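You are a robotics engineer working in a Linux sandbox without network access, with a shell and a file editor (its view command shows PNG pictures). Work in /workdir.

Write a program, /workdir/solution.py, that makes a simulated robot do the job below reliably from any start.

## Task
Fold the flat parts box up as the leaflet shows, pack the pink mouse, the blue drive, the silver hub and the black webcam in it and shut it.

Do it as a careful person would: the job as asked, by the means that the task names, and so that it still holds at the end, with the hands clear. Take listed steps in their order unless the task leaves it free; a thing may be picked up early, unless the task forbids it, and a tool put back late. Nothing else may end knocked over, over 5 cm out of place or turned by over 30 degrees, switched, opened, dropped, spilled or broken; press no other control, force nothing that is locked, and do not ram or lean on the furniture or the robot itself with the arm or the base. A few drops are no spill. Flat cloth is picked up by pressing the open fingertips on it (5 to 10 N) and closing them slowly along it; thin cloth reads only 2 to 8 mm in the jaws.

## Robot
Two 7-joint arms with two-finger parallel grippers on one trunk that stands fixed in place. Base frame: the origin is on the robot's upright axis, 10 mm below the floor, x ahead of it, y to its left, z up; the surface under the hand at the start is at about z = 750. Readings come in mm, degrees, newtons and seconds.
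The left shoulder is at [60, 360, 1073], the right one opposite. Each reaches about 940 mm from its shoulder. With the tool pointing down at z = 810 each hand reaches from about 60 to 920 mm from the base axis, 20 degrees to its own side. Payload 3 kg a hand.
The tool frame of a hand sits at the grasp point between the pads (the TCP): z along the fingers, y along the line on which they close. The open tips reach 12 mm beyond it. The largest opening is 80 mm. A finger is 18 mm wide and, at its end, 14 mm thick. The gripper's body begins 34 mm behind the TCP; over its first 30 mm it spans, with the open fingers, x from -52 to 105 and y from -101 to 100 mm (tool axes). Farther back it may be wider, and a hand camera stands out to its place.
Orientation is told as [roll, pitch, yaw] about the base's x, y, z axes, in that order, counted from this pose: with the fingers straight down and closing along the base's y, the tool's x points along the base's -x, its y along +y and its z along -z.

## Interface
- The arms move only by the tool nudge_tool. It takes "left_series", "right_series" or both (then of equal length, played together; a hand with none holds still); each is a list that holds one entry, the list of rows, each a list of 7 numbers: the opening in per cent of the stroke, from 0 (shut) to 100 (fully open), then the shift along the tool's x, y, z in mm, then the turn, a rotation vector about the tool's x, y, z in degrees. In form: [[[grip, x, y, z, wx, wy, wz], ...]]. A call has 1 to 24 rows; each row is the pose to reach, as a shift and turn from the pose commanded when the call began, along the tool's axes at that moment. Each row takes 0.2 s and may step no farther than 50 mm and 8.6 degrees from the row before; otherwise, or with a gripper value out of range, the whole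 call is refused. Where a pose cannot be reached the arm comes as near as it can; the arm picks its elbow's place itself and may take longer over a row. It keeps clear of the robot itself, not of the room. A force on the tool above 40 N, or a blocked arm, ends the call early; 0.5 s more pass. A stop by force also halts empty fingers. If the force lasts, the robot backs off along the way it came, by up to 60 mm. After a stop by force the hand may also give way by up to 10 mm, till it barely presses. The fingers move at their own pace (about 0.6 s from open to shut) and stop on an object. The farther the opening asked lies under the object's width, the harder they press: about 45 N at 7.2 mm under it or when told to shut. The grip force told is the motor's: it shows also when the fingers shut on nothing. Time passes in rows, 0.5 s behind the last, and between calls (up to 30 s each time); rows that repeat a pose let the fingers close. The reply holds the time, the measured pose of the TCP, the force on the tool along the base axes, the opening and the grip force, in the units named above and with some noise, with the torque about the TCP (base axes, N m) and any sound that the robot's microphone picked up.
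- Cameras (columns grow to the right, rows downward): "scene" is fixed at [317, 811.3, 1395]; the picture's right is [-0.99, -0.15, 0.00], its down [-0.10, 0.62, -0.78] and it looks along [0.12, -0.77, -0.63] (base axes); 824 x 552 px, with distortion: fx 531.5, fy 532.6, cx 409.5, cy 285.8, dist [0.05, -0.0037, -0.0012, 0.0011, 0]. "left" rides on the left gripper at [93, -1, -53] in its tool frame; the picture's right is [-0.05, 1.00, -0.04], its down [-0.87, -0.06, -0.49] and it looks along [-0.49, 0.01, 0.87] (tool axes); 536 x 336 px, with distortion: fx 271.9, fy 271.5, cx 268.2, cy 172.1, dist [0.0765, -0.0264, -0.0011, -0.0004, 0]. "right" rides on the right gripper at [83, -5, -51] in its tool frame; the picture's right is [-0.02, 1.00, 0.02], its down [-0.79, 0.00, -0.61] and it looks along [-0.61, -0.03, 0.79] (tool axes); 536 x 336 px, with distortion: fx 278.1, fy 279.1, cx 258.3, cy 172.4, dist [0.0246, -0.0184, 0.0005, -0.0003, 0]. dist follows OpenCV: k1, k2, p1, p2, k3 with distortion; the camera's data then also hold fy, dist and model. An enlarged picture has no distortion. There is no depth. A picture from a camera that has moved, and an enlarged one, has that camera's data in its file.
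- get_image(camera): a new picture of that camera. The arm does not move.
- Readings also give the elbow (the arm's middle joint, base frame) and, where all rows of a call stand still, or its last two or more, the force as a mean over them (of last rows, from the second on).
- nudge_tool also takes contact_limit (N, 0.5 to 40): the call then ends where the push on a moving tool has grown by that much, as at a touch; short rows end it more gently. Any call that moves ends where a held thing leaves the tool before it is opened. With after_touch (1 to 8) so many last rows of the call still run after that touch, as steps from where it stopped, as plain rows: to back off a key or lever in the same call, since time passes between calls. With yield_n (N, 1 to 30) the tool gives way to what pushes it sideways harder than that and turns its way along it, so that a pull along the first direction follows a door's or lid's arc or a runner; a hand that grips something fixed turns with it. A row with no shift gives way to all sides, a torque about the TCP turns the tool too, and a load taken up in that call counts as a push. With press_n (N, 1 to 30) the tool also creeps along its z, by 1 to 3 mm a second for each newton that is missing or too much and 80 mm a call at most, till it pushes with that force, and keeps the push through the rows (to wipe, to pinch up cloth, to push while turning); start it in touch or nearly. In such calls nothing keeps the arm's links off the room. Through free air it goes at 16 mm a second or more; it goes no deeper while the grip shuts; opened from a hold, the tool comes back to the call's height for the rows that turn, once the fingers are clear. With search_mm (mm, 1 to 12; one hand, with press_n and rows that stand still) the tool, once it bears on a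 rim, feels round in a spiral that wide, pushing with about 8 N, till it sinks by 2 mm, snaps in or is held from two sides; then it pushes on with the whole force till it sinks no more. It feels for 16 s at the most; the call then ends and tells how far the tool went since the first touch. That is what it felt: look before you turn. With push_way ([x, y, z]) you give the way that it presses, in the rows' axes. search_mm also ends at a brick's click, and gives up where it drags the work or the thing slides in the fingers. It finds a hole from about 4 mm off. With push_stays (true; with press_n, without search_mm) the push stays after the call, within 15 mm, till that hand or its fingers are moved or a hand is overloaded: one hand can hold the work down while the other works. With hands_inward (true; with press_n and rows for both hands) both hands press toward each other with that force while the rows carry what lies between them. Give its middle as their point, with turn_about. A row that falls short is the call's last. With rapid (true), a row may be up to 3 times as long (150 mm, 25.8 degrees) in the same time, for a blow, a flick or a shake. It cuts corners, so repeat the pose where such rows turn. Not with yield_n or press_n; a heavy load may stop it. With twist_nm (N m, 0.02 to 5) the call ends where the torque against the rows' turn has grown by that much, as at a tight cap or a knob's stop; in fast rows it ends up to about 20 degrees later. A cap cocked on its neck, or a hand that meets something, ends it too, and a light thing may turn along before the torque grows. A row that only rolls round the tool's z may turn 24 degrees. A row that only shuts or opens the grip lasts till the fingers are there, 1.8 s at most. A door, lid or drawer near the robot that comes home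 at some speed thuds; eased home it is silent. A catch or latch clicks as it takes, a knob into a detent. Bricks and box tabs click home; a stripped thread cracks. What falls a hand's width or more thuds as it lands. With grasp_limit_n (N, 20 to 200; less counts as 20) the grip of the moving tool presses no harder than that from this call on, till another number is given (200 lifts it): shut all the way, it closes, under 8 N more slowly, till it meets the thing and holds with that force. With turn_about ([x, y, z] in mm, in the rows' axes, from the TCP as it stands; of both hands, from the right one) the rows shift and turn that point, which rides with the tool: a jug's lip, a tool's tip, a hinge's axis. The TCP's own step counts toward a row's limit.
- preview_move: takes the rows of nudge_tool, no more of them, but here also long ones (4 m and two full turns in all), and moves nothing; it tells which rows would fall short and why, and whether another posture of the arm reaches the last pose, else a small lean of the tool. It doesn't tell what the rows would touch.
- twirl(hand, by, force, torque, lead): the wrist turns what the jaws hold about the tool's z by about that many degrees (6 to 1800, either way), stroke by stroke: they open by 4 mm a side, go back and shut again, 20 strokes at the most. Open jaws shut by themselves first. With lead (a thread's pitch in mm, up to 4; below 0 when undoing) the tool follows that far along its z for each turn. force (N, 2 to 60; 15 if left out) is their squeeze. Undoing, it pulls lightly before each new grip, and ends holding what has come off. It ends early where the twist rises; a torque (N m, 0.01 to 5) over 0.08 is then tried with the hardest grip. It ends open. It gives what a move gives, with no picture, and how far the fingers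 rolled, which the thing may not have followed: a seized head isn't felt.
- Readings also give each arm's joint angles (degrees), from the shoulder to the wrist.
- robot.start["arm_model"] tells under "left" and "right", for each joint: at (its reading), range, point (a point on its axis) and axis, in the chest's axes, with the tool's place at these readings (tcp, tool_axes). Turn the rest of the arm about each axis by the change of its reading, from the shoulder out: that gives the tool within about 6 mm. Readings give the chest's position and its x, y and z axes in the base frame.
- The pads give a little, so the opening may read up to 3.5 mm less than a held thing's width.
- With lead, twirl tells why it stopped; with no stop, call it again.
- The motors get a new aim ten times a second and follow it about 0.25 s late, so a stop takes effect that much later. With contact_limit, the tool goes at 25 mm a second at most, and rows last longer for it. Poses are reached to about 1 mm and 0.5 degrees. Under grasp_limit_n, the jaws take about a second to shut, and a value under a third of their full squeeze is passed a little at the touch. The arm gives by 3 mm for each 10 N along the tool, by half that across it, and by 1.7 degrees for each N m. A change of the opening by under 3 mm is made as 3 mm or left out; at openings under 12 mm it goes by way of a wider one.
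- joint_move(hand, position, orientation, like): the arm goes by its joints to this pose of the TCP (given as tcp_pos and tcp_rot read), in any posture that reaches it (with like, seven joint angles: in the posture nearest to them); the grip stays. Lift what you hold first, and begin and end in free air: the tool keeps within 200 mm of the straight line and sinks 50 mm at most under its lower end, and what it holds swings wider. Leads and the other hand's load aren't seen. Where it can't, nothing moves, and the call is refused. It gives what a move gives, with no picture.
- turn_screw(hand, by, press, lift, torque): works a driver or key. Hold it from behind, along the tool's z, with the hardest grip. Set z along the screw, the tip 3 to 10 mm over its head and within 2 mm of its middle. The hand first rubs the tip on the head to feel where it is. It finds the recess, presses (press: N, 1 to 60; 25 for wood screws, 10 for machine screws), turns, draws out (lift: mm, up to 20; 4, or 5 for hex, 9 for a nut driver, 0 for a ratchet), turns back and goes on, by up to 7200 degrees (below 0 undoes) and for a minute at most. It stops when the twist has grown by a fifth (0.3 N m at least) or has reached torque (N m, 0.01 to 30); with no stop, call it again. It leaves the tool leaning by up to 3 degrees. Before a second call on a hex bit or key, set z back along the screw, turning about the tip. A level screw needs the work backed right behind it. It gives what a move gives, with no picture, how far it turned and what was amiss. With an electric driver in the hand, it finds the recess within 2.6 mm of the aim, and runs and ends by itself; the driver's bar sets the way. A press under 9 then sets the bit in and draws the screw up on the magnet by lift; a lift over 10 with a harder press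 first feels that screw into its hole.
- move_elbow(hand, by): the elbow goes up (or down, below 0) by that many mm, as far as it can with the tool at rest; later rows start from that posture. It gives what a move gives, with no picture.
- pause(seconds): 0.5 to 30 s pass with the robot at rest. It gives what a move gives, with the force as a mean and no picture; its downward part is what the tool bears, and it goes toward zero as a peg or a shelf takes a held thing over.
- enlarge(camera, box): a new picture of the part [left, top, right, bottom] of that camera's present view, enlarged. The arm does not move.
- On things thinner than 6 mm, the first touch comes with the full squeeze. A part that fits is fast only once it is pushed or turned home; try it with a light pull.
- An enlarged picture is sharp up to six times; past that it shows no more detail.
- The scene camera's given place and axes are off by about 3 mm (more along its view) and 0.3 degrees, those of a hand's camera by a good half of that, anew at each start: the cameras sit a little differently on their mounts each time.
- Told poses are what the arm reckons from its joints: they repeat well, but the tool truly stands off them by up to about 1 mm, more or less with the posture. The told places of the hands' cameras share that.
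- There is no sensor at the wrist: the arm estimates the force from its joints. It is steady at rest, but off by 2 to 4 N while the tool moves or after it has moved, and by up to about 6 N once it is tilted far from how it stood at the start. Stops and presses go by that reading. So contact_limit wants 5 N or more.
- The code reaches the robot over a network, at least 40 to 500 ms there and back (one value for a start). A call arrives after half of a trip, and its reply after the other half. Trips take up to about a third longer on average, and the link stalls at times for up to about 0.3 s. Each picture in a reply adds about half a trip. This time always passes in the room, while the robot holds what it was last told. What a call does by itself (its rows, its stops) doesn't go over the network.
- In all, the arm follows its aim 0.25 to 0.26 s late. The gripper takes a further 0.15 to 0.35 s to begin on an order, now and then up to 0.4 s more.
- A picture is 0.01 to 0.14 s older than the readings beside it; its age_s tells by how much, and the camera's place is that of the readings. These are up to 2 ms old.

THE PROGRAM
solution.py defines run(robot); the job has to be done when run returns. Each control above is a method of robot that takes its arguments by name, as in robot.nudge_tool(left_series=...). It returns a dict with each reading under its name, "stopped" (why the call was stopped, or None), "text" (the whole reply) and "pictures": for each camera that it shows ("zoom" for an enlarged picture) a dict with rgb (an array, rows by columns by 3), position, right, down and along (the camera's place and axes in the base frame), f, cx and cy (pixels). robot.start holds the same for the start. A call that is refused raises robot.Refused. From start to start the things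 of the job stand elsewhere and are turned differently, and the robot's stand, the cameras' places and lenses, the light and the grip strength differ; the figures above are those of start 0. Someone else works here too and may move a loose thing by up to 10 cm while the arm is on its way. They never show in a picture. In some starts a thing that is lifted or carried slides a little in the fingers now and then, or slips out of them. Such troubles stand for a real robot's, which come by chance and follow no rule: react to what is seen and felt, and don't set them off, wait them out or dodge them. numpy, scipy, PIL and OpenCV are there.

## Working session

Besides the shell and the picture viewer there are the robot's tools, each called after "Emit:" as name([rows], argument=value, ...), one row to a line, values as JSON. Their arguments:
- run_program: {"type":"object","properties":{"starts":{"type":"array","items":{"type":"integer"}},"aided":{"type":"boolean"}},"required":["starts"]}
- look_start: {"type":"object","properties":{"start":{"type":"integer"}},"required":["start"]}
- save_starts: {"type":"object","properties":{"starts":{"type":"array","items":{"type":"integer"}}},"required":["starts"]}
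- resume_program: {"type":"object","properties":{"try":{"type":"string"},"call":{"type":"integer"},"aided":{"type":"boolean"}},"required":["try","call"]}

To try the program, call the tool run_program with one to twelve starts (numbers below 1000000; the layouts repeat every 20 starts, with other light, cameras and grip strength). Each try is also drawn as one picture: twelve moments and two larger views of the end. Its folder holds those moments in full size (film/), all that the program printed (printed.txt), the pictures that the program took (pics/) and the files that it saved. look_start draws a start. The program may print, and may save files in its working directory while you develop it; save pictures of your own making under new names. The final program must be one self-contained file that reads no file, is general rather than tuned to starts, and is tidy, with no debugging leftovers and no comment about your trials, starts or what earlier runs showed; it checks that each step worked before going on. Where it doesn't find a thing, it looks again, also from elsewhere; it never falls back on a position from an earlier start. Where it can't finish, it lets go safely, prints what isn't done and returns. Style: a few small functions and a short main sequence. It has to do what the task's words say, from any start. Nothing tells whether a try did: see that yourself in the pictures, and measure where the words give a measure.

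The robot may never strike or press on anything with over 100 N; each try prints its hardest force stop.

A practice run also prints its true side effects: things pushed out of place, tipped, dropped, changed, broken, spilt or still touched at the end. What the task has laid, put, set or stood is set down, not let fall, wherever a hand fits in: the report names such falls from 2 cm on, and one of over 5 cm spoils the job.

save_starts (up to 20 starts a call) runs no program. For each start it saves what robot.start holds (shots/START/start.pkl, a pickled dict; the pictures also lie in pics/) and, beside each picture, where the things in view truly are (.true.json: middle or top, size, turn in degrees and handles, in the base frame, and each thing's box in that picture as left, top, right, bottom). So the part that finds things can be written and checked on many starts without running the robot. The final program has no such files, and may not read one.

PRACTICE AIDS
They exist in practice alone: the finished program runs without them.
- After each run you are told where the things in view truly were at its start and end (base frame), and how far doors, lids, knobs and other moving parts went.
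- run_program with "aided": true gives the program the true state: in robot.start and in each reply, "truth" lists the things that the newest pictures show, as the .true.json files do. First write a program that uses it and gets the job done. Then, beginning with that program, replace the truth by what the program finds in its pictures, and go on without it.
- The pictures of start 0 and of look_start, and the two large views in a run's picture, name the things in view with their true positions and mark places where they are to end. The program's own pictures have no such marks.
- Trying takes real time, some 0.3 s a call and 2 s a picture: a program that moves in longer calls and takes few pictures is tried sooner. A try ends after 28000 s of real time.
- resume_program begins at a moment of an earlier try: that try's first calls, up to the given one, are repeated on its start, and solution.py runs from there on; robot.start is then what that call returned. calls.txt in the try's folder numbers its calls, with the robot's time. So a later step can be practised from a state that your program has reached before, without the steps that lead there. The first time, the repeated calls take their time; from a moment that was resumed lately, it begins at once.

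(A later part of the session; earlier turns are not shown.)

```bash
cd /workdir && cat src/64_lid.py src/80_shut.py; cat dev/mk.sh; cat dev/rs; cat dev/lg; cat dev/ed.py; ls dev
```

```text
# ---------------------------------------------------------------- the lid's wings and flap

LID_SLOPE = 55.0  # of the lid while its panels are gripped
# Where a panel is gripped, how far it is bent, and the lid's slope by then.
BENDS = {"right wing": ((123, 247), 88, 38), "left wing": ((-123, 247), 88, 38),
         "flap": ((0, 299), 116, 2)}


def ways_to_bend(cell, name):
    """Ways to lift the lid by that panel, grip the panel by its faces and turn it about its crease."""
    def holding(toward, camera, slope, angle, gap, short=0):
        flat = tool(toward + camera, 90, toward)
        R = panel_frame(name, {"back wall": max(slope, LID_SLOPE - angle), name: angle}).R @ flat
        point = vec(*spot, CARD / 2) + short * heading(toward)
        return tips(panel_frame(name, {"back wall": slope, name: angle}).to_base(point), R, gap)

    spot, bend, last_slope = BENDS[name]
    rest = cell.angles["back wall"]
    stages = [(rest, 0, 70, 35), *np.linspace((rest, 0, 70), (LID_SLOPE, 0, 12), 4),
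              *np.linspace((LID_SLOPE, 0, 0), (last_slope, bend, 0), 9), (last_slope, 70, 0)]
    cards = [standing_edges({**cell.angles, "back wall": slope, name: angle}) for slope, angle, *_ in stages]
    return [Way(cell.left, [holding(90 - slant * np.sign(spot[0]), camera, *stage) for stage in stages], cards)
            for slant, camera in product((30, 21), (90, -90))]


def bend_panel(cell, name):
    """The right hand holds the tray while the left one bends a panel of the lid."""
    grips = [Way(cell.right, [over_wall(0, camera, -78, 24, 0, 0)]) for camera in (0, 180)]
    take_hold(cell, approach(cell, grips, "back wall"), "front wall")
    arm, poses, *_ = reach(cell, ways_to_bend(cell, name), alone=False)
    descend(cell, arm, poses[0])
    arm.move(*poses[1:5], step=12)
    grip_card(arm, name)
    arm.move(*poses[5:], step=12)
    arm.grip(50)
    arm.back_off(-30 * arm.aim.R[:, 2])
    _, bend, last_slope = BENDS[name]
    cell.angles.update({name: sprung(bend), "back wall": min(cell.angles["back wall"], last_slope + 8)})
    withdraw(cell)
    confirm(cell, arm, name, sprung(bend) - 15)


def pinching(name, camera, gap, roll=None, height=1):
    """The pose with one fingertip, the anchor, on the lid and the other one at the wing. The hand
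    rolls about the anchor as it shuts."""
    outward, roll = PANELS[name].outward, roll or np.interp(gap, (22, 56), (26, 3))
    cos, sin, _ = heading(roll) * (FINGER + gap / 2)
    return tips(vec((47 + cos) * sign_of(name), 215, height + sin), tool(camera, -roll, outward), gap)


def anchored(arm, name, poses, force, rows):
    """Go through the poses, a few at a time, with the anchor pressed down. The box frame is eased
    sideways so that the table's friction takes a share of the pinch."""
    for first in range(0, len(poses), rows):
        arm.press(-UP, force, *poses[first:first + rows], push_stays=True, grasp_limit_n=20)
        box, excess = arm.cell.box, arm.force() * (1, 1, 0) - sign_of(name) * X * force / 5
        arm.cell.box = Frame(box.to_base(excess / 12), box.yaw)


def fold_wing(cell, name):
    """Pinch the bent wing nearly onto the lid: it springs back to square."""
    card = [standing_edges({**cell.angles, name: 0, "back wall": 0})]
    arm, _, _, camera = approach(cell, [Way(cell.left, [pinching(name, camera, gap) for gap in (68, 22)], card, camera)
                                        for camera in (90, -90)], name)
    poses = [pinching(name, camera, gap) for gap in np.arange(68, 5, -3.1)]
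    poses += [pinching(name, camera, poses[-1].gap, roll) for roll in (22, 18)]
    descend(cell, arm, shifted(poses[0], 8 * UP))
    arm.move(poses[0], step=3)
    anchored(arm, name, poses[:1] * 5, 14, 5)
    arm.aim = poses[0]
    anchored(arm, name, poses[1:], 16, 2)
    anchored(arm, name, [pinching(name, camera, gap, 26) for gap in range(10, 58, 4)], 12, 4)
    arm.back_off(20 * UP, step=6)
    cell.angles[name] = 90
    confirm(cell, arm, name, 82)


# ---------------------------------------------------------------- shutting

HALF_SHUT, TUCKING = 56, range(58, 83, 2)  # angles of the lid's crease


def behind_lid(slope):
    """The pose that pushes the lid's far end with the sides of both fingers."""
    R = tool(90, 22, 90)
    corner = folded("lid", {"back wall": min(slope, 90), "lid": max(slope - 90, 0)}, (0, 280, 0))
    return tips(corner + R @ (9, 0, min(20, corner[2] - 8)), R, OPEN)


def astride_hinge(camera, lid):
    """The pose with one finger as a stop behind the back wall and the other one on the lid."""
    return tips(vec(0, 84, 36), tool(camera, 96 - lid, 90), OPEN, 90)


def before_box(y, z):
    return over_wall(0, -90, y, z, 30, OPEN)


def before_flap(lid, flap):
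    """The pose of the right hand whose fingertips hold the flap at these crease angles."""
    _, y, z = folded("flap", {"back wall": 90, "lid": lid, "flap": flap}, (0, 303, 0))
    return before_box(y - 7, max(z - 4, 59))


def way_to_shut(cell, camera):
    """The left hand's poses: up to where the box needs no holding, over to half shut, and down."""
    rest = min(cell.angles["back wall"] + cell.angles["lid"], 40)
    on_lid = folded("lid", {"back wall": 90, "lid": 40}, (0, 249, 0))
    up = [shifted(behind_lid(rest), 50 * Y), *map(behind_lid, np.linspace(rest, 114, 10)),
          finger_back(on_lid, tool(camera, 30, 90), OPEN, -90)]
    over = [shifted(astride_hinge(camera, 50), 9 * Y), astride_hinge(camera, HALF_SHUT)]
    down = [astride_hinge(camera, lid) for lid in TUCKING]
    return Way(cell.left, up + over + down, [standing_edges({})], (up, over, down))


def swing_lid_over(cell, up, over):
    descend(cell, cell.left, up[0])
    cell.angles.update({"back wall": sprung(90), "lid": sprung(HALF_SHUT)})
    cell.left.move(*up, step=12)
    cell.right.back_off(18 * UP, -45 * Y)
    cell.left.move(*over, step=8)


def tuck_flap(cell, down):
    """The right hand guides the flap in behind the front wall while the left one brings the lid down."""
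    left, right = cell.arms
    right.move(before_box(-115, 175), before_flap(HALF_SHUT - 10, 0))
    right.move(*[before_flap(HALF_SHUT, flap) for flap in range(15, 106, 15)], step=8)
    for lid, pose in zip(TUCKING, down):
        left.move(pose, step=2)
        right.move(before_flap(lid, min(110, 182 - lid)), step=3)
    right.back_off(-60 * Y)
    left.move(shifted(down[-1], -6 * UP), step=2)
    left.press(-UP, 15, settle=9)
    left.back_off(vec(0, 4, 12))


def confirm_shut(cell):
    """See that the lid stays down, from as high as an open one would stand."""
    ways = [Way(arm, [tips(vec(0, -40, safe_height(cell)) + 60 * heading(camera), tool(camera), OPEN)])
            for arm, camera in product(cell.arms, (180, 0))]
    views = views_over(cell, reach(cell, ways))
    _, angles, share = match_box(views, cell.box, dict.fromkeys(PANELS, 90.0), ["lid"])
    if share < 0.55 or angles["back wall"] + angles["lid"] < 172:
        raise Trouble("the lid springs back")


def shut(cell):
    """The right hand holds the box down till the left one has pushed the lid over."""
    hold_down(cell, approach(cell, [Way(cell.right, [before_box(-71, 52)])]), 18)
    up, over, down = reach(cell, [way_to_shut(cell, camera) for camera in (180, 0)], alone=False).how
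    swing_lid_over(cell, up, over)
    tuck_flap(cell, down)
    confirm_shut(cell)
    for arm in cell.arms:
        stand_by(cell, arm)


#!/bin/bash
cat /workdir/src/*.py /workdir/dev/hooks.py - > /workdir/solution.py
#!/bin/bash
# rs run start call 'todo expr'
/workdir/dev/mk.sh <<F
S = $(/workdir/dev/st $1 $2 $3)
def run(robot): steps(robot, $4, S)
F
#!/bin/bash
# lg run start from to
sed -n "/^#$3 /,/^#$4 /p" /workdir/runs/$(printf %03d $((10#$1)))_start$2/log.txt | grep -v "${5:-NOTHING}" | cut -c1-140
import glob,sys
def rep(a,b,n=1):
    hits=[f for f in glob.glob('/workdir/src/*.py')+['/workdir/dev/hooks.py','/workdir/dev/fake.py'] if a in open(f).read()]
    assert len(hits)==1 and (n is None or open(hits[0]).read().count(a)==n),(hits,a)
    s=open(hits[0]).read(); open(hits[0],'w').write(s.replace(a,b))
def redef(name,text):
    """Replace a top-level def/class."""
    import re
    for f in glob.glob('/workdir/src/*.py'):
        s=open(f).read(); m=re.search(r'^(def|class) %s\b.*?(?=\n\n\n|\n*\Z)'%name,s,re.S|re.M)
        if m:
            s=s[:m.start()]+text.strip('\n')+s[m.end():] if text.strip() else s[:m.start()]+s[m.end():].lstrip('\n')
            open(f,'w').write(s); return
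    raise KeyError(name)
arm.py
chk.py
dry.py
ed.py
evlook.py
evspot.py
ex.py
fake.py
geo.py
grid.py
hooks.py
layouts.pkl
leaf.py
lg
lib.py
loud.py
maps.py
mk.sh
mont.py
off.py
one.py
ortho.py
pass1.py
pass2.py
poses.npy
rep.py
rs
sc.py
shut_091.py
spk.py
st
sum.py
trial.py
vis.py
wy.py
```

```bash
cd /workdir && cat dev/hooks.py && ls runs | tail -14 && cat runs/124_start101/summary.txt | cut -c1-220
```

```text
# ======== DEV HOOKS
import time, pickle, sys, base64, traceback
np.set_printoptions(precision=1, suppress=True, linewidth=200)
POSES = [[423.97, 130.31, 751.02, -8.95], [618.24, 71.6, 736.02, 11.14], [616.38, 100.02, 738.02, 20.69], [506.12, 78.28, 739.98, 25.6], [687.78, 200.65, 740.02, -8.08], [512.08, 244.99, 739.02, -12.55], [587.06, 217.77, 747.02, -11.31], [434.83, 171.62, 732.98, 5.88], [522.71, 68.17, 739.98, -1.97], [434.19, 261.43, 732.98, 20.97], [521.03, 247.81, 749.02, 30.6], [572.91, 190.04, 733.02, 10.08], [390.74, 218.93, 739.98, 2.77], [525.82, 209.43, 735.98, -0.24], [458.38, 160.1, 744.98, -7.91], [582.83, 199.81, 747.98, 55.73], [560.26, 221.81, 745.98, 35.67], [518.16, 16.38, 740.02, -22.67], [488.86, 289.36, 748.98, 3.17], [488.97, 233.15, 746.02, -5.04]]
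MODEL = {'left': {'at': [11.08, 16.79, 4.71, 109.25, -1.67, 54.0, 16.64], 'range': [[-164.0, 164.0], [-99.0, 99.0], [-164.0, 164.0], [6.0, 174.0], [-164.0, 164.0], [-33.0, 179.0], [-209.0, 119.0]], 'point': [[60.0, 360.0, 0.0], [60.0, 360.0, 0.0], [149.6, 342.4, 302.5], [225.5, 320.7, 278.8], [570.5, 220.5, 119.9], [570.5, 220.5, 119.9], [654.8, 195.3, 12.9]], 'axis': [[0.0, 0.0, -1.0], [0.1922, 0.9813, 0.0], [-0.2836, 0.0555, -0.9573], [0.2688, 0.9629, -0.0237], [-0.7755, 0.231, 0.5875], [0.2854, 0.9584, -0.0001], [-0.0002, 0.0002, 1.0]], 'slides': [False, False, False, False, False, False, False], 'tcp': [654.9, 195.3, -87.1], 'tool_axes': [[-1.0, -0.001, -0.0002], [-0.001, 1.0, -0.0002], [0.0002, -0.0002, -1.0]]}, 'right': {'at': [4.9, -21.08, 5.04, 151.6, 2.4, 49.42, 8.04], 'range': [[-164.0, 164.0], [-99.0, 99.0], [-164.0, 164.0], [6.0, 174.0], [-164.0, 164.0], [-33.0, 179.0], [-209.0, 119.0]], 'point': [[60.0, -360.0, 0.0], [60.0, -360.0, 0.0], [-53.2, -369.7, 294.9], [22.5, -355.9, 324.4], [363.9, -304.2, 137.3], [363.9, -304.2, 137.3], [451.1, -291.8, 30.3]], 'axis': [[0.0, 0.0, 1.0], [-0.0854, 0.9963, 0.0], [-0.3583, -0.0307, 0.9331], [-0.1668, 0.9855, -0.0316], [0.7521, 0.1064, -0.6504], [-0.1399, 0.9902, 0.0002], [0.0, 0.0002, -1.0]], 'slides': [False, False, False, False, False, False, False], 'tcp': [451.1, -291.8, -69.7], 'tool_axes': [[-1.0, -0.0001, 0.0], [-0.0001, 1.0, 0.0002], [0.0, 0.0002, -1.0]]}}
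DEV = {'T': {}, 'fresh': set(), 'n': 0, 'log': [], 'data': [], 'shown': {}, 'stops': [], 'states': {}, 'cheat': False, 'peak': {}, 'errs': []}
def short(n): return ''.join(w[0] for w in n.split())
def dlog(*a): DEV['log'].append(' '.join(map(str, a)))
class Spy:
    def __init__(s, robot):
        s.r = robot; s.Refused = robot.Refused; s.start = dict(robot.start); s.note(robot.start)
        if 'arm_model' not in s.start or len(s.start['pictures']) < 3:
            s.start = s.pause(seconds=0.5); s.start['arm_model'] = MODEL
            s.start['pictures'] = {c: s.get_image(camera=c)['pictures'][c] for c in ('left', 'right', 'scene')}
    def note(s, r):
        if r.get('truth'): DEV['fresh'] = set()
        for t in r.get('truth') or []:
            n = t['name'].replace('flat parts box ', '').replace('lid wing', 'wing').replace('lid flap', 'flap'); DEV['T'][n] = t; DEV['fresh'].add(n)
            if 'now' in t: DEV['peak'][n] = max(DEV['peak'].get(n, 0), t['now'])
        return r
    def __getattr__(s, k):
        def call(**kw):
            DEV['n'] += 1
            r = DEV['last'] = s.note(getattr(s.r, k)(**kw))
            cell = DEV.get('cell')
            if cell and k in ('nudge_tool', 'joint_move'):
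                f = sys._getframe(1)
                while f.f_code.co_name in ('move', 'press', 'grip', 'back_off', 'lower', 'anchored', 'jump', 'travel', 'swing_to'): f = f.f_back
                arm = cell.left if 'left_series' in kw or kw.get('hand') == 'left' else cell.right
                cell.reply = r; m = arm.measured()
                dlog('#%d' % DEV['n'], f.f_code.co_name[:9], arm.name[0], '%.0f,%.0f,%.0f' % tuple(tip_of(m)), 'ln%.0f' % np.degrees(np.arccos(min(1, -m.R[2, 2]))), 'F%.0f,%.0f,%.0f' % tuple(arm.force()), 'g%.1f:%.0fN' % (m.gap, arm.read('grip_force')), 'oF%.0f,%.0f,%.0f' % tuple(cell.other(arm).force()) if norm(cell.other(arm).force()) > 7 else '', state())
                for l in r['text'].split('\n'):
                    if l.startswith(('sound', 'stopped')) or 'out of reach' in l:
                        l = l.replace('the force on the tool passed its limit at ', '').split('(the readings')[0].split('; the comm')[0][:110]; dlog('   !!', l)
                        if f.f_code.co_name not in ('set_down', 'feel_table', 'bend_over') or 'limit' in r['text'] and 'passed its' in r['text']: DEV['stops'].append('#%d %s %s' % (DEV['n'], f.f_code.co_name[:9], l.split('): ')[-1][:40]))
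            return r
        return call
def state(all=False):
    T = DEV['T']; b = T.get('flat parts box')
    if not b: return ''
    B = DEV['cell'].box; d = B.to_local(b['centre']); a = (b['yaw'] - B.yaw + 180) % 360 - 180; out = []
    if norm(d[:2]) > 1.5 or abs(a) > 0.7: out.append(f"box{d[0]:+.0f},{d[1]:+.0f},{a:+.1f}")
    if b['tilt']: out.append(f"TILT{b['tilt']}")
    for n, t in sorted(T.items()):
        if 'now' in t and (all and abs(t['now']) > 2 or abs(t['now'] - DEV['shown'].get(n, 0)) > 1.5): out.append(f"{short(n)}={t['now']:.0f}"); DEV['shown'][n] = t['now']
    return ' '.join(out)
def true_box():
    b = DEV['T']['flat parts box']; return Frame((*b['centre'][:2], DEV['cell'].box.origin[2]), b['yaw'])
def true_angles(): return {n: t['now'] for n, t in DEV['T'].items() if 'now' in t}
_view_init = View.__init__
def view_init(self, arm):
    _view_init(self, arm); c = arm.cell; pic = dict(DEV['last']['pictures'][arm.name]); pic['rgb'] = cv2.imencode('.png', pic['rgb'])[1]
    f = sys._getframe(1); tag = f.f_code.co_name, DEV.get('step'), f.f_locals.get('loose') or f.f_locals.get('name')
    DEV['data'].append(dict(n=DEV['n'], tag=tag, arm=arm.name, pic=pic, reply={k: v for k, v in c.reply.items() if k not in ('pictures', 'truth', 'text')}, state=dump(c), T=dict(DEV['T']), fresh=set(DEV['fresh'])))
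View.__init__ = view_init
_look = look
def look(cell, views, *loose):
    for d in DEV['data'][-2:]: d['tag'] = 'look', DEV['step'], loose
    out = _look(cell, views, *loose)
    if DEV['T']:
        at = views[0].arm.aim.p * (1, 1, 0); t = true_box(); e = norm(t.to_base(at) - cell.box.to_base(at)); A = {n: a for n, a in true_angles().items() if n in DEV['fresh'] and n not in ('wall top', 'inner wall')}
        bad = [n for n in A if abs(cell.angles[n] - A[n]) > (5 if n in loose else 9)]
        DEV['errs'].append('%.0f' % e + ('' if out else '!') + ''.join('%s%+.0f' % (short(n), cell.angles[n] - A[n]) for n in bad) + (':%.0f' % A.get(loose[0], -1) if 0 else ''))
        if DEV['cheat']: cell.angles.update({n: A[n] for n in bad})
    elif loose or not out: DEV['errs'].append(' '.join('%s%.0f' % (short(n), cell.angles[n]) for n in loose) + ('' if out else '!'))
    dlog('#%d' % DEV['n'], 'LOOK', out, {short(n): round(float(cell.angles[n])) for n in loose}, state()); return out
_match_box = match_box
def match_box(views, frame, angles, loose):
    out = _match_box(views, frame, angles, loose)
    if sys._getframe(1).f_code.co_name == 'confirm_shut': DEV['errs'].append('shut%.0f+%.0f/%.2f' % (out[1]['back wall'], out[1]['lid'], out[2]))
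    return out
_track = track
def track(cell, name, views):
    last = cell.things[name]; out = _track(cell, name, views); t = DEV['T'].get(name); f = cell.things[name]
    e = short(name) + ('' if out else '!') + ('>%.0f' % last.distance(f, 0) if last.distance(f, 0) > 6 else '')
    if t and name in DEV['fresh']: e += '(%.0f,%.0f,%.0f)' % (*f.to_local(t['centre'])[:2], half_turns_off(t['yaw'] - f.yaw))
    DEV['errs'].append(e); return out
_print = print
def print(*a, **k):
    if sys._getframe(1).f_code.co_name == 'attempt': dlog('RETRY', *a); DEV['stops'].append('R' if 'stopped' in a[0] else 'R(%s)' % a[0].split('failed: ', 1)[1][-32:])
    else: _print(*a, **k)
_reach = reach
def reach(cell, ways, alone=True, touching=None, helper=()):
    try:
        way = _reach(cell, ways, alone, touching, helper); dlog('   way', [w is way for w in ways].index(True), 'of', len(ways)); return way
    except Trouble as e:
        if 'room' in str(e): why(cell, ways[:6], alone, touching)
        raise
def why(cell, ways, alone=True, touching=None):
    things = cell.box.to_local(thing_points(cell, but=touching)); none = np.zeros((0, 3))
    for way in ways:
        arm, poses = way[:2]; o = cell.other(arm); others = o.solve([parking(cell, o)])[0]
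        h = hovering(cell, poses[0]); path = [upright(h, VIEW_HEIGHT) if alone else h, h] + poses; out = []; cards = way.card or [standing_edges(cell.angles)]
        for sw in SWIVELS[:3]:
            q, sp = arm.solve(path, sw); k = np.argmin(sp); low, high = arm.model['range'].T
            r0, r1 = room(cell, arm, q, others), room(cell, arm, q, others if alone else o.joints())
            c = np.array(list(map(arm.clearance, poses, q[2:], cycle(cards), cycle([none])))); t = min(map(arm.clearance, poses, q[2:], cycle([none]), cycle([things])))
            out.append('j%d@%d:%.0f rm@%d:%.0f ot@%d:%.0f cd@%d:%.0f' % (1 + np.argmin(np.minimum(q[k] - np.maximum(low, (-180, -180, -180, 35, -180, -180, -360)), high - q[k])), k, sp[k], r0.argmin(), r0.min(), r1.argmin(), r1.min(), c.argmin() + 2, min(c.min(), 99)))
        dlog('  why', arm.name[0], ' | '.join(out), 'dq%.0f th%.0f' % (np.abs(np.diff(q, axis=0)).max(), min(t, 99)))
def dump(c):
    fr = lambda f: f and (f.origin.tolist(), float(f.yaw))
    return dict(table=fr(c.table), box=fr(c.box), leaflet=fr(c.leaflet), angles={k: float(v) for k, v in c.angles.items()}, things={k: fr(f) for k, f in c.things.items()}, arms=[(a.mount.tolist(), None if a.white is None else a.white.tolist(), float(a.commanded.gap)) for a in c.arms])
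def restore(c, s):
    c.box, c.leaflet, c.angles, c.things = Frame(*s['box']), s['leaflet'] and Frame(*s['leaflet']), dict(s['angles']), {k: Frame(*f) for k, f in s['things'].items()}
    c.table = s.get('table') and Frame(*s['table'])
    for a, (m, w, g) in zip(c.arms, s['arms']): a.mount, a.white, a.commanded = np.array(m), w and np.array(w), a.commanded._replace(gap=g)
def begin(robot, s=None):
    if s: DEV['n'] = s['n']; DEV['T'].update(s.get('T', {}))
    cell = Cell(Spy(robot)); DEV['cell'] = cell
    if s: restore(cell, s)
    return cell
def snap(cell, at=(0, -40, 30), half=190):
    c = cell.robot.start['pictures']['scene']; d = cell.box.to_base(at) - c['position']; z = d @ c['along']
    u, v, h = c['cx'] + c['f'] * (d @ c['right']) / z, c['cy'] + c['f'] * (d @ c['down']) / z, c['f'] * half / z
    H, W = c['rgb'].shape[:2]
    cell.robot.enlarge(camera='scene', box=[int(max(0, u - h)), int(max(0, v - .7 * h)), int(min(W - 1, u + h)), int(min(H - 1, v + .7 * h))])
def report(loud, *a):
    with open('summary.txt', 'a') as f: _print(*a, file=f)
    if loud: _print(' '.join(map(str, a)).replace('the force on the tool changed by as much', 'touch').replace('the held thing left the tool', 'slip')[:420])
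def do(cell, step, *a):
    name = DEV['step'] = step.__name__[:12] + ''.join(' ' + short(x) for x in a[:1]); dlog('=====', name); n0 = DEV['n']; before = true_angles()
    DEV['states'][n0] = dict(dump(cell), n=n0, T={k: {'now': v} for k, v in before.items()})
    try: attempt(cell, step, *a, tries=4); res = ''
    except BaseException as e:
        res = 'FAIL ' + (str(e)[:70] if isinstance(e, Trouble) else traceback.format_exc()[-500:]); dlog(res); raise
    finally:
        A = true_angles()
        report(bool(DEV['stops'] or res or name == 'shut'), f'@{n0}', name, *[f"{short(n)}={v:.0f}" for n, v in sorted(A.items()) if abs(v - before.get(n, 0)) > 3], 'e' + ','.join(DEV['errs']) if DEV['errs'] else '', *DEV['stops'], res); DEV['stops'] = []; DEV['errs'] = []
def finish(cell):
    DEV['states'][DEV['n']] = dict(dump(cell), n=DEV['n'], T={k: {'now': v} for k, v in true_angles().items()})
    open('log.txt', 'w').write('\n'.join(DEV['log']) + '\n'); pickle.dump((DEV['data'], DEV['states']), open('data.pkl', 'wb'))
def steps(robot, todo, s=None):
    cell = begin(robot, s)
    try:
        for step in todo: do(cell, *step)
    except Exception: pass
    print('@%d end' % DEV['n']); finish(cell); return cell
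ALL = STEPS
123_start117
123_start118
124_start101
124_start105
124_start106
124_start108
124_start109
124_start110
124_start111
124_start113
124_start115
124_start116
124_start118
124_start119
@0 survey  
@37 raise_left_s ls=64 e1,2 
@72 place_box t e1 
@86 raise_right_ rs=18 rw=4 e2,1 
@116 flatten_side rs rbe=-37 rfe=-37 rs=93 e4,0 
@150 flatten_side ls lbe=-35 lfe=-34 ls=93 e0,2 
@183 fold_ear lfe lfe=94 e1,1 
@211 fold_ear rfe rfe=87 e1,2 
@238 fold_ear lbe lbe=86 lfe=55 ls=90 e2,0ls+11lfe+43 
@266 fold_ear rbe rbe=89 rs=85 e2lfe+43,1lfe+43 
@295 raise_front_ fw=22 ls=75 rs=90 e1,2,1 #313 raise_fro the held thing left the tool R 
@363 roll_front_w fw=89 iw=99 lfe=90 ls=90 rfe=90 wt=80 e1 
@409 press_front_ iw=90 wt=89 e1ls-14lfe-38 
@420 place_box l e0 
@436 raise_back_w bw=28 e1ls-14lfe-38,1ls-14 
@455 bend_panel rw rw=38 e11ls-14lfe-38,2 
@486 bend_panel lw lw=41 e12bw+5ls-14lfe-38,2ls-14lfe-38 
@516 bend_panel f bw=5 f=55 l=8 e11bw+6ls-14lfe-38,12!bw+19ls-14lfe-38,10ls-14lfe-38,1ls-14lw-25 R(the flap is not in the fingers) 
@588 fold_wing rw rw=94 e0ls-14,0lw-10 
@618 fold_wing lw lw=95 e1ls-14lfe-38,2ls-14lfe-38 
@648 pack pm epm(-2,-1,89),1ls-14lfe-38,pm(-0,0,-88) 
@667 pack bd ebd(3,1,-1),1ls-14lfe-38,pm(-0,0,-85),bd>7(-2,4,5) 
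@685 pack sh esh(-1,1,-1),1ls-14lfe-38,pm(-2,1,-85),bd(-2,4,2),sh(-5,4,0) 
@703 pack bw ebw(1,1,2),1ls-14lfe-38,pm(-0,0,-85),bd(-2,4,2),sh(-5,4,0),bw>10(-6,5,1) 
@722 shut bw=87 f=84 lbe=89 l=95 e1ls-14lfe-38,shut87+92/1.00 
```

```bash
cd /workdir; cat dev/dry.py dev/one.py dev/sc.py; cat dev/fake.py | head -120
```

```text
exec(open('/workdir/dev/fake.py').read())
V=int(sys.argv[2]) if len(sys.argv)>2 else 0
def one(n):
    F=Fake(n); c=F.cell; out=[]
    for st in ALL[1:]:
        out+=dry(F,[st],V)
        if st[0] in (raise_front_wall, raise_back_wall): out.append('w'+''.join([l.split()[1] for l in DEV['log'] if ' way' in l][:1]))
        if st[0] is place_box: out.append('(%.0f %.0f %.0f)'%(*c.box.origin[:2],c.box.yaw))
    return n,out
import multiprocessing as mp
for n,o in mp.get_context('fork').Pool(1 if V else 2).imap(one,eval(sys.argv[1])): print(n,*o,flush=True)
exec(open('/workdir/dev/fake.py').read())
TRAY=[(464,223,-5),(531,152,-3),(556,120,-7),(533,151,-2),(641,221,-12),(532,205,-3),(534,211,-5),(482,192,2),(510,148,-2),(447,268,9),(514,221,1),(533,210,-2),(444,312,13),(533,202,-2),(465,200,4),(556,213,-2),(513,202,-2),(531,149,-3),(456,322,13),(516,253,-1)]
LID=[(484,216,-17),(538,152,-11),(556,114,-7),(540,151,-10),(621,121,0),(539,152,-11),(534,151,-11),(462,252,-6),(510,168,-8),(434,281,-7),(534,148,-11),(513,137,-8),(404,365,-3),(513,149,-8),(438,300,-4),(549,153,-4),(506,149,-4),(538,149,-11),(456,255,-5),(503,153,-5)]
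def nm(st): return short(st[0].__name__.replace('_',' '))+''.join(':'+short(x) for x in st[1:2])
def fake_at(n,k):
    F=Fake(n); c=F.cell
    for st in ALL[1:k]:
        c.angles.update({'front wall':26} if st[0] is raise_front_wall else AFTER.get(nm(st),{}))
        if st[0] is place_box: x,y,a=(TRAY if st[1]=='tray' else LID)[n]; c.box=Frame((x,y,c.box.origin[2]),a)
        if st[0] is pack: c.things.pop(st[1],None)
    for a in c.arms: p=parking(c,a); F.put(a,c.box.place(p),a.solve([p])[0][0]); a.sync()
    return F
if len(sys.argv)>2:
    V=int(sys.argv[3]) if len(sys.argv)>3 else 0
    def one(n):
        out=[]
        for k in eval(sys.argv[2]):
            F=fake_at(n,k); out+=dry(F,[ALL[k]],V)+['w'+','.join([l.split()[1] for l in DEV['log'] if ' way' in l][:2])+':%.0f'%F.worst[0]]
        return n,out
    import multiprocessing as mp
    _print(' | '.join(' '.join([str(n),*o]) for n,o in mp.get_context('fork').Pool(1 if V else 2).imap(one,eval(sys.argv[1]))))
import sys; A=sys.argv[1:]; sys.argv=sys.argv[:1]
exec(open('/workdir/dev/one.py').read())
_rate=rate
def rate(*a):
    r=_rate(*a); _print('%.0f/%.0f'%r[:2],end=' '); return r
for n,k in eval(A[0]):
    F=fake_at(n,k); _print(n,nm(ALL[k])); _print(dry(F,[ALL[k]],0),[l.strip() for l in DEV['log'] if ' way' in l])
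exec(open('/workdir/dev/vis.py').read())
LAY=pickle.load(open('/workdir/dev/layouts.pkl','rb'))
class Fake:
    class Refused(Exception): pass
    def __init__(s,n,rows=True):
        s.start=start_of(n); s.r={k:v for k,v in s.start.items() if k not in('pictures','truth')}; s.cell=c=Cell(s); restore(c,LAY[n]); s.rows=rows; s.worst=(99,'')
        DEV['cell']=c; c.reply=s.r
        for a in c.arms: p=parking(c,a); s.put(a,c.box.place(p),a.solve([p])[0][0]); a.sync()
    def put(s,a,pose,q,text=''):
        n=a.name; s.r.update({n+'_tcp_pos':pose.p,n+'_tcp_rot':Rotation.from_matrix(pose.R@TOOL_DOWN).as_euler('xyz',degrees=True),n+'_finger_gap':max(pose.gap,8),n+'_joint angles':q,n+'_grip_force':10,n+'_contact_force':s.cell.box.R@(-6*(n=='right'),0,10),'stopped':None,'text':text}); return s.r
    def joint_move(s,hand,position,orientation,like):
        a=getattr(s.cell,hand); return s.put(a,Pose(vec(*position),Rotation.from_euler('xyz',orientation,degrees=True).as_matrix()@TOOL_DOWN,a.commanded.gap),vec(*like))
    def nudge_tool(s,left_series=None,right_series=None,**kw):
        a=s.cell.left if left_series else s.cell.right; rows=vec(*(left_series or right_series)[0]); p0,R0,_=s.cell.box.place(a.measured()); q=a.joints()[None]; low,high=a.model['range'].T; Q=[]; bad=''
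        for r in rows[::-1][::2][::-1]:
            p,R=p0+R0@r[1:4],R0@turn(r[4:],1)
            for _ in range(6):
                pts,ax,at,now=a.links(q); e=np.hstack([(p-at)/300,np.cross(now,R[None],axis=1).sum(2)/2])[0]
                if norm(e)<.004: break
                J=np.dstack([np.cross(ax,at-pts)/300,ax])[:,0].T*((q[0]>low)&(q[0]<high)|(_==0)); q=np.clip(q+np.degrees(J.T@np.linalg.solve(J@J.T+1e-3*np.eye(6),e)),low,high)
            if norm(e)>.02: bad='out of reach'
            Q.append(q[0])
        m=room(s.cell,a,vec(*Q),s.cell.other(a).joints()).min()
        if getattr(s,'loud',0) and m<12: _print('  ',a.name,sys._getframe(2).f_code.co_name,sys._getframe(3).f_code.co_name,'%.0f'%m,room(s.cell,a,vec(*Q),s.cell.other(a).joints()).round(),s.cell.box.to_local(p).round(),q[0].round(),bad)
        if m<s.worst[0]:
            f=sys._getframe(1)
            while f.f_code.co_name in ('move','press','grip','back_off','anchored'): f=f.f_back
            s.worst=(m,f.f_code.co_name)
        return s.put(a,Pose(p,R,r[0]*.8),q[0],bad)
def look(cell,views,*loose): return True
def View(arm): return None
def track(*a): return True
def grip_thing(*a): pass
def attempt(cell,step,*a,tries=1): return step(cell,*a)
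def dry(F,todo,verbose=False):
    c=F.cell; out=[]
    for step,*a in todo:
        F.worst=(99,''); DEV['log']=[]; name=short(step.__name__.replace('_',' '))+''.join(':'+short(x) for x in a[:1])
        try: step(c,*a)
        except Trouble as e:
            tb=[f.name for f in traceback.extract_tb(e.__traceback__)]; out.append(f"{name}/{[t for t in tb if t not in('reach','approach','travel','check','move','stand_by')][-1][:7]}!{str(e).split()[-1]}")
            if verbose: print(out[-1],*[l for l in DEV['log'] if 'why' in l][:verbose],sep='\n',flush=True)
            for arm in c.arms: p=parking(c,arm); F.put(arm,c.box.place(p),arm.solve([p])[0][0]); arm.sync()
            c.angles.update(AFTER.get(name,{}))
        else:
            if F.worst[0]<-8: out.append(f"{name}/{F.worst[1][:7]}{F.worst[0]:.0f}")
    return out
AFTER={'rrs':{'right side':22},'rls':{'left side':47},'fs:rs':{'right side':90,'right front ear':-35,'right back ear':-35},'fs:ls':{'left side':90,'left front ear':-35,'left back ear':-35},**{'fe:'+short(n):{n:90} for n in PANELS if 'ear' in n},'rfw':{'front wall':90,'wall top':90,'inner wall':90,'right side':90},'rbw':{'back wall':29},'bp:rw':{'right wing':46},'bp:lw':{'left wing':46},'fw:rw':{'right wing':90},'fw:lw':{'left wing':90},'bp:f':{'flap':60,'back wall':10}}
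def match_box(v,f,a,l): return f,a,1
```

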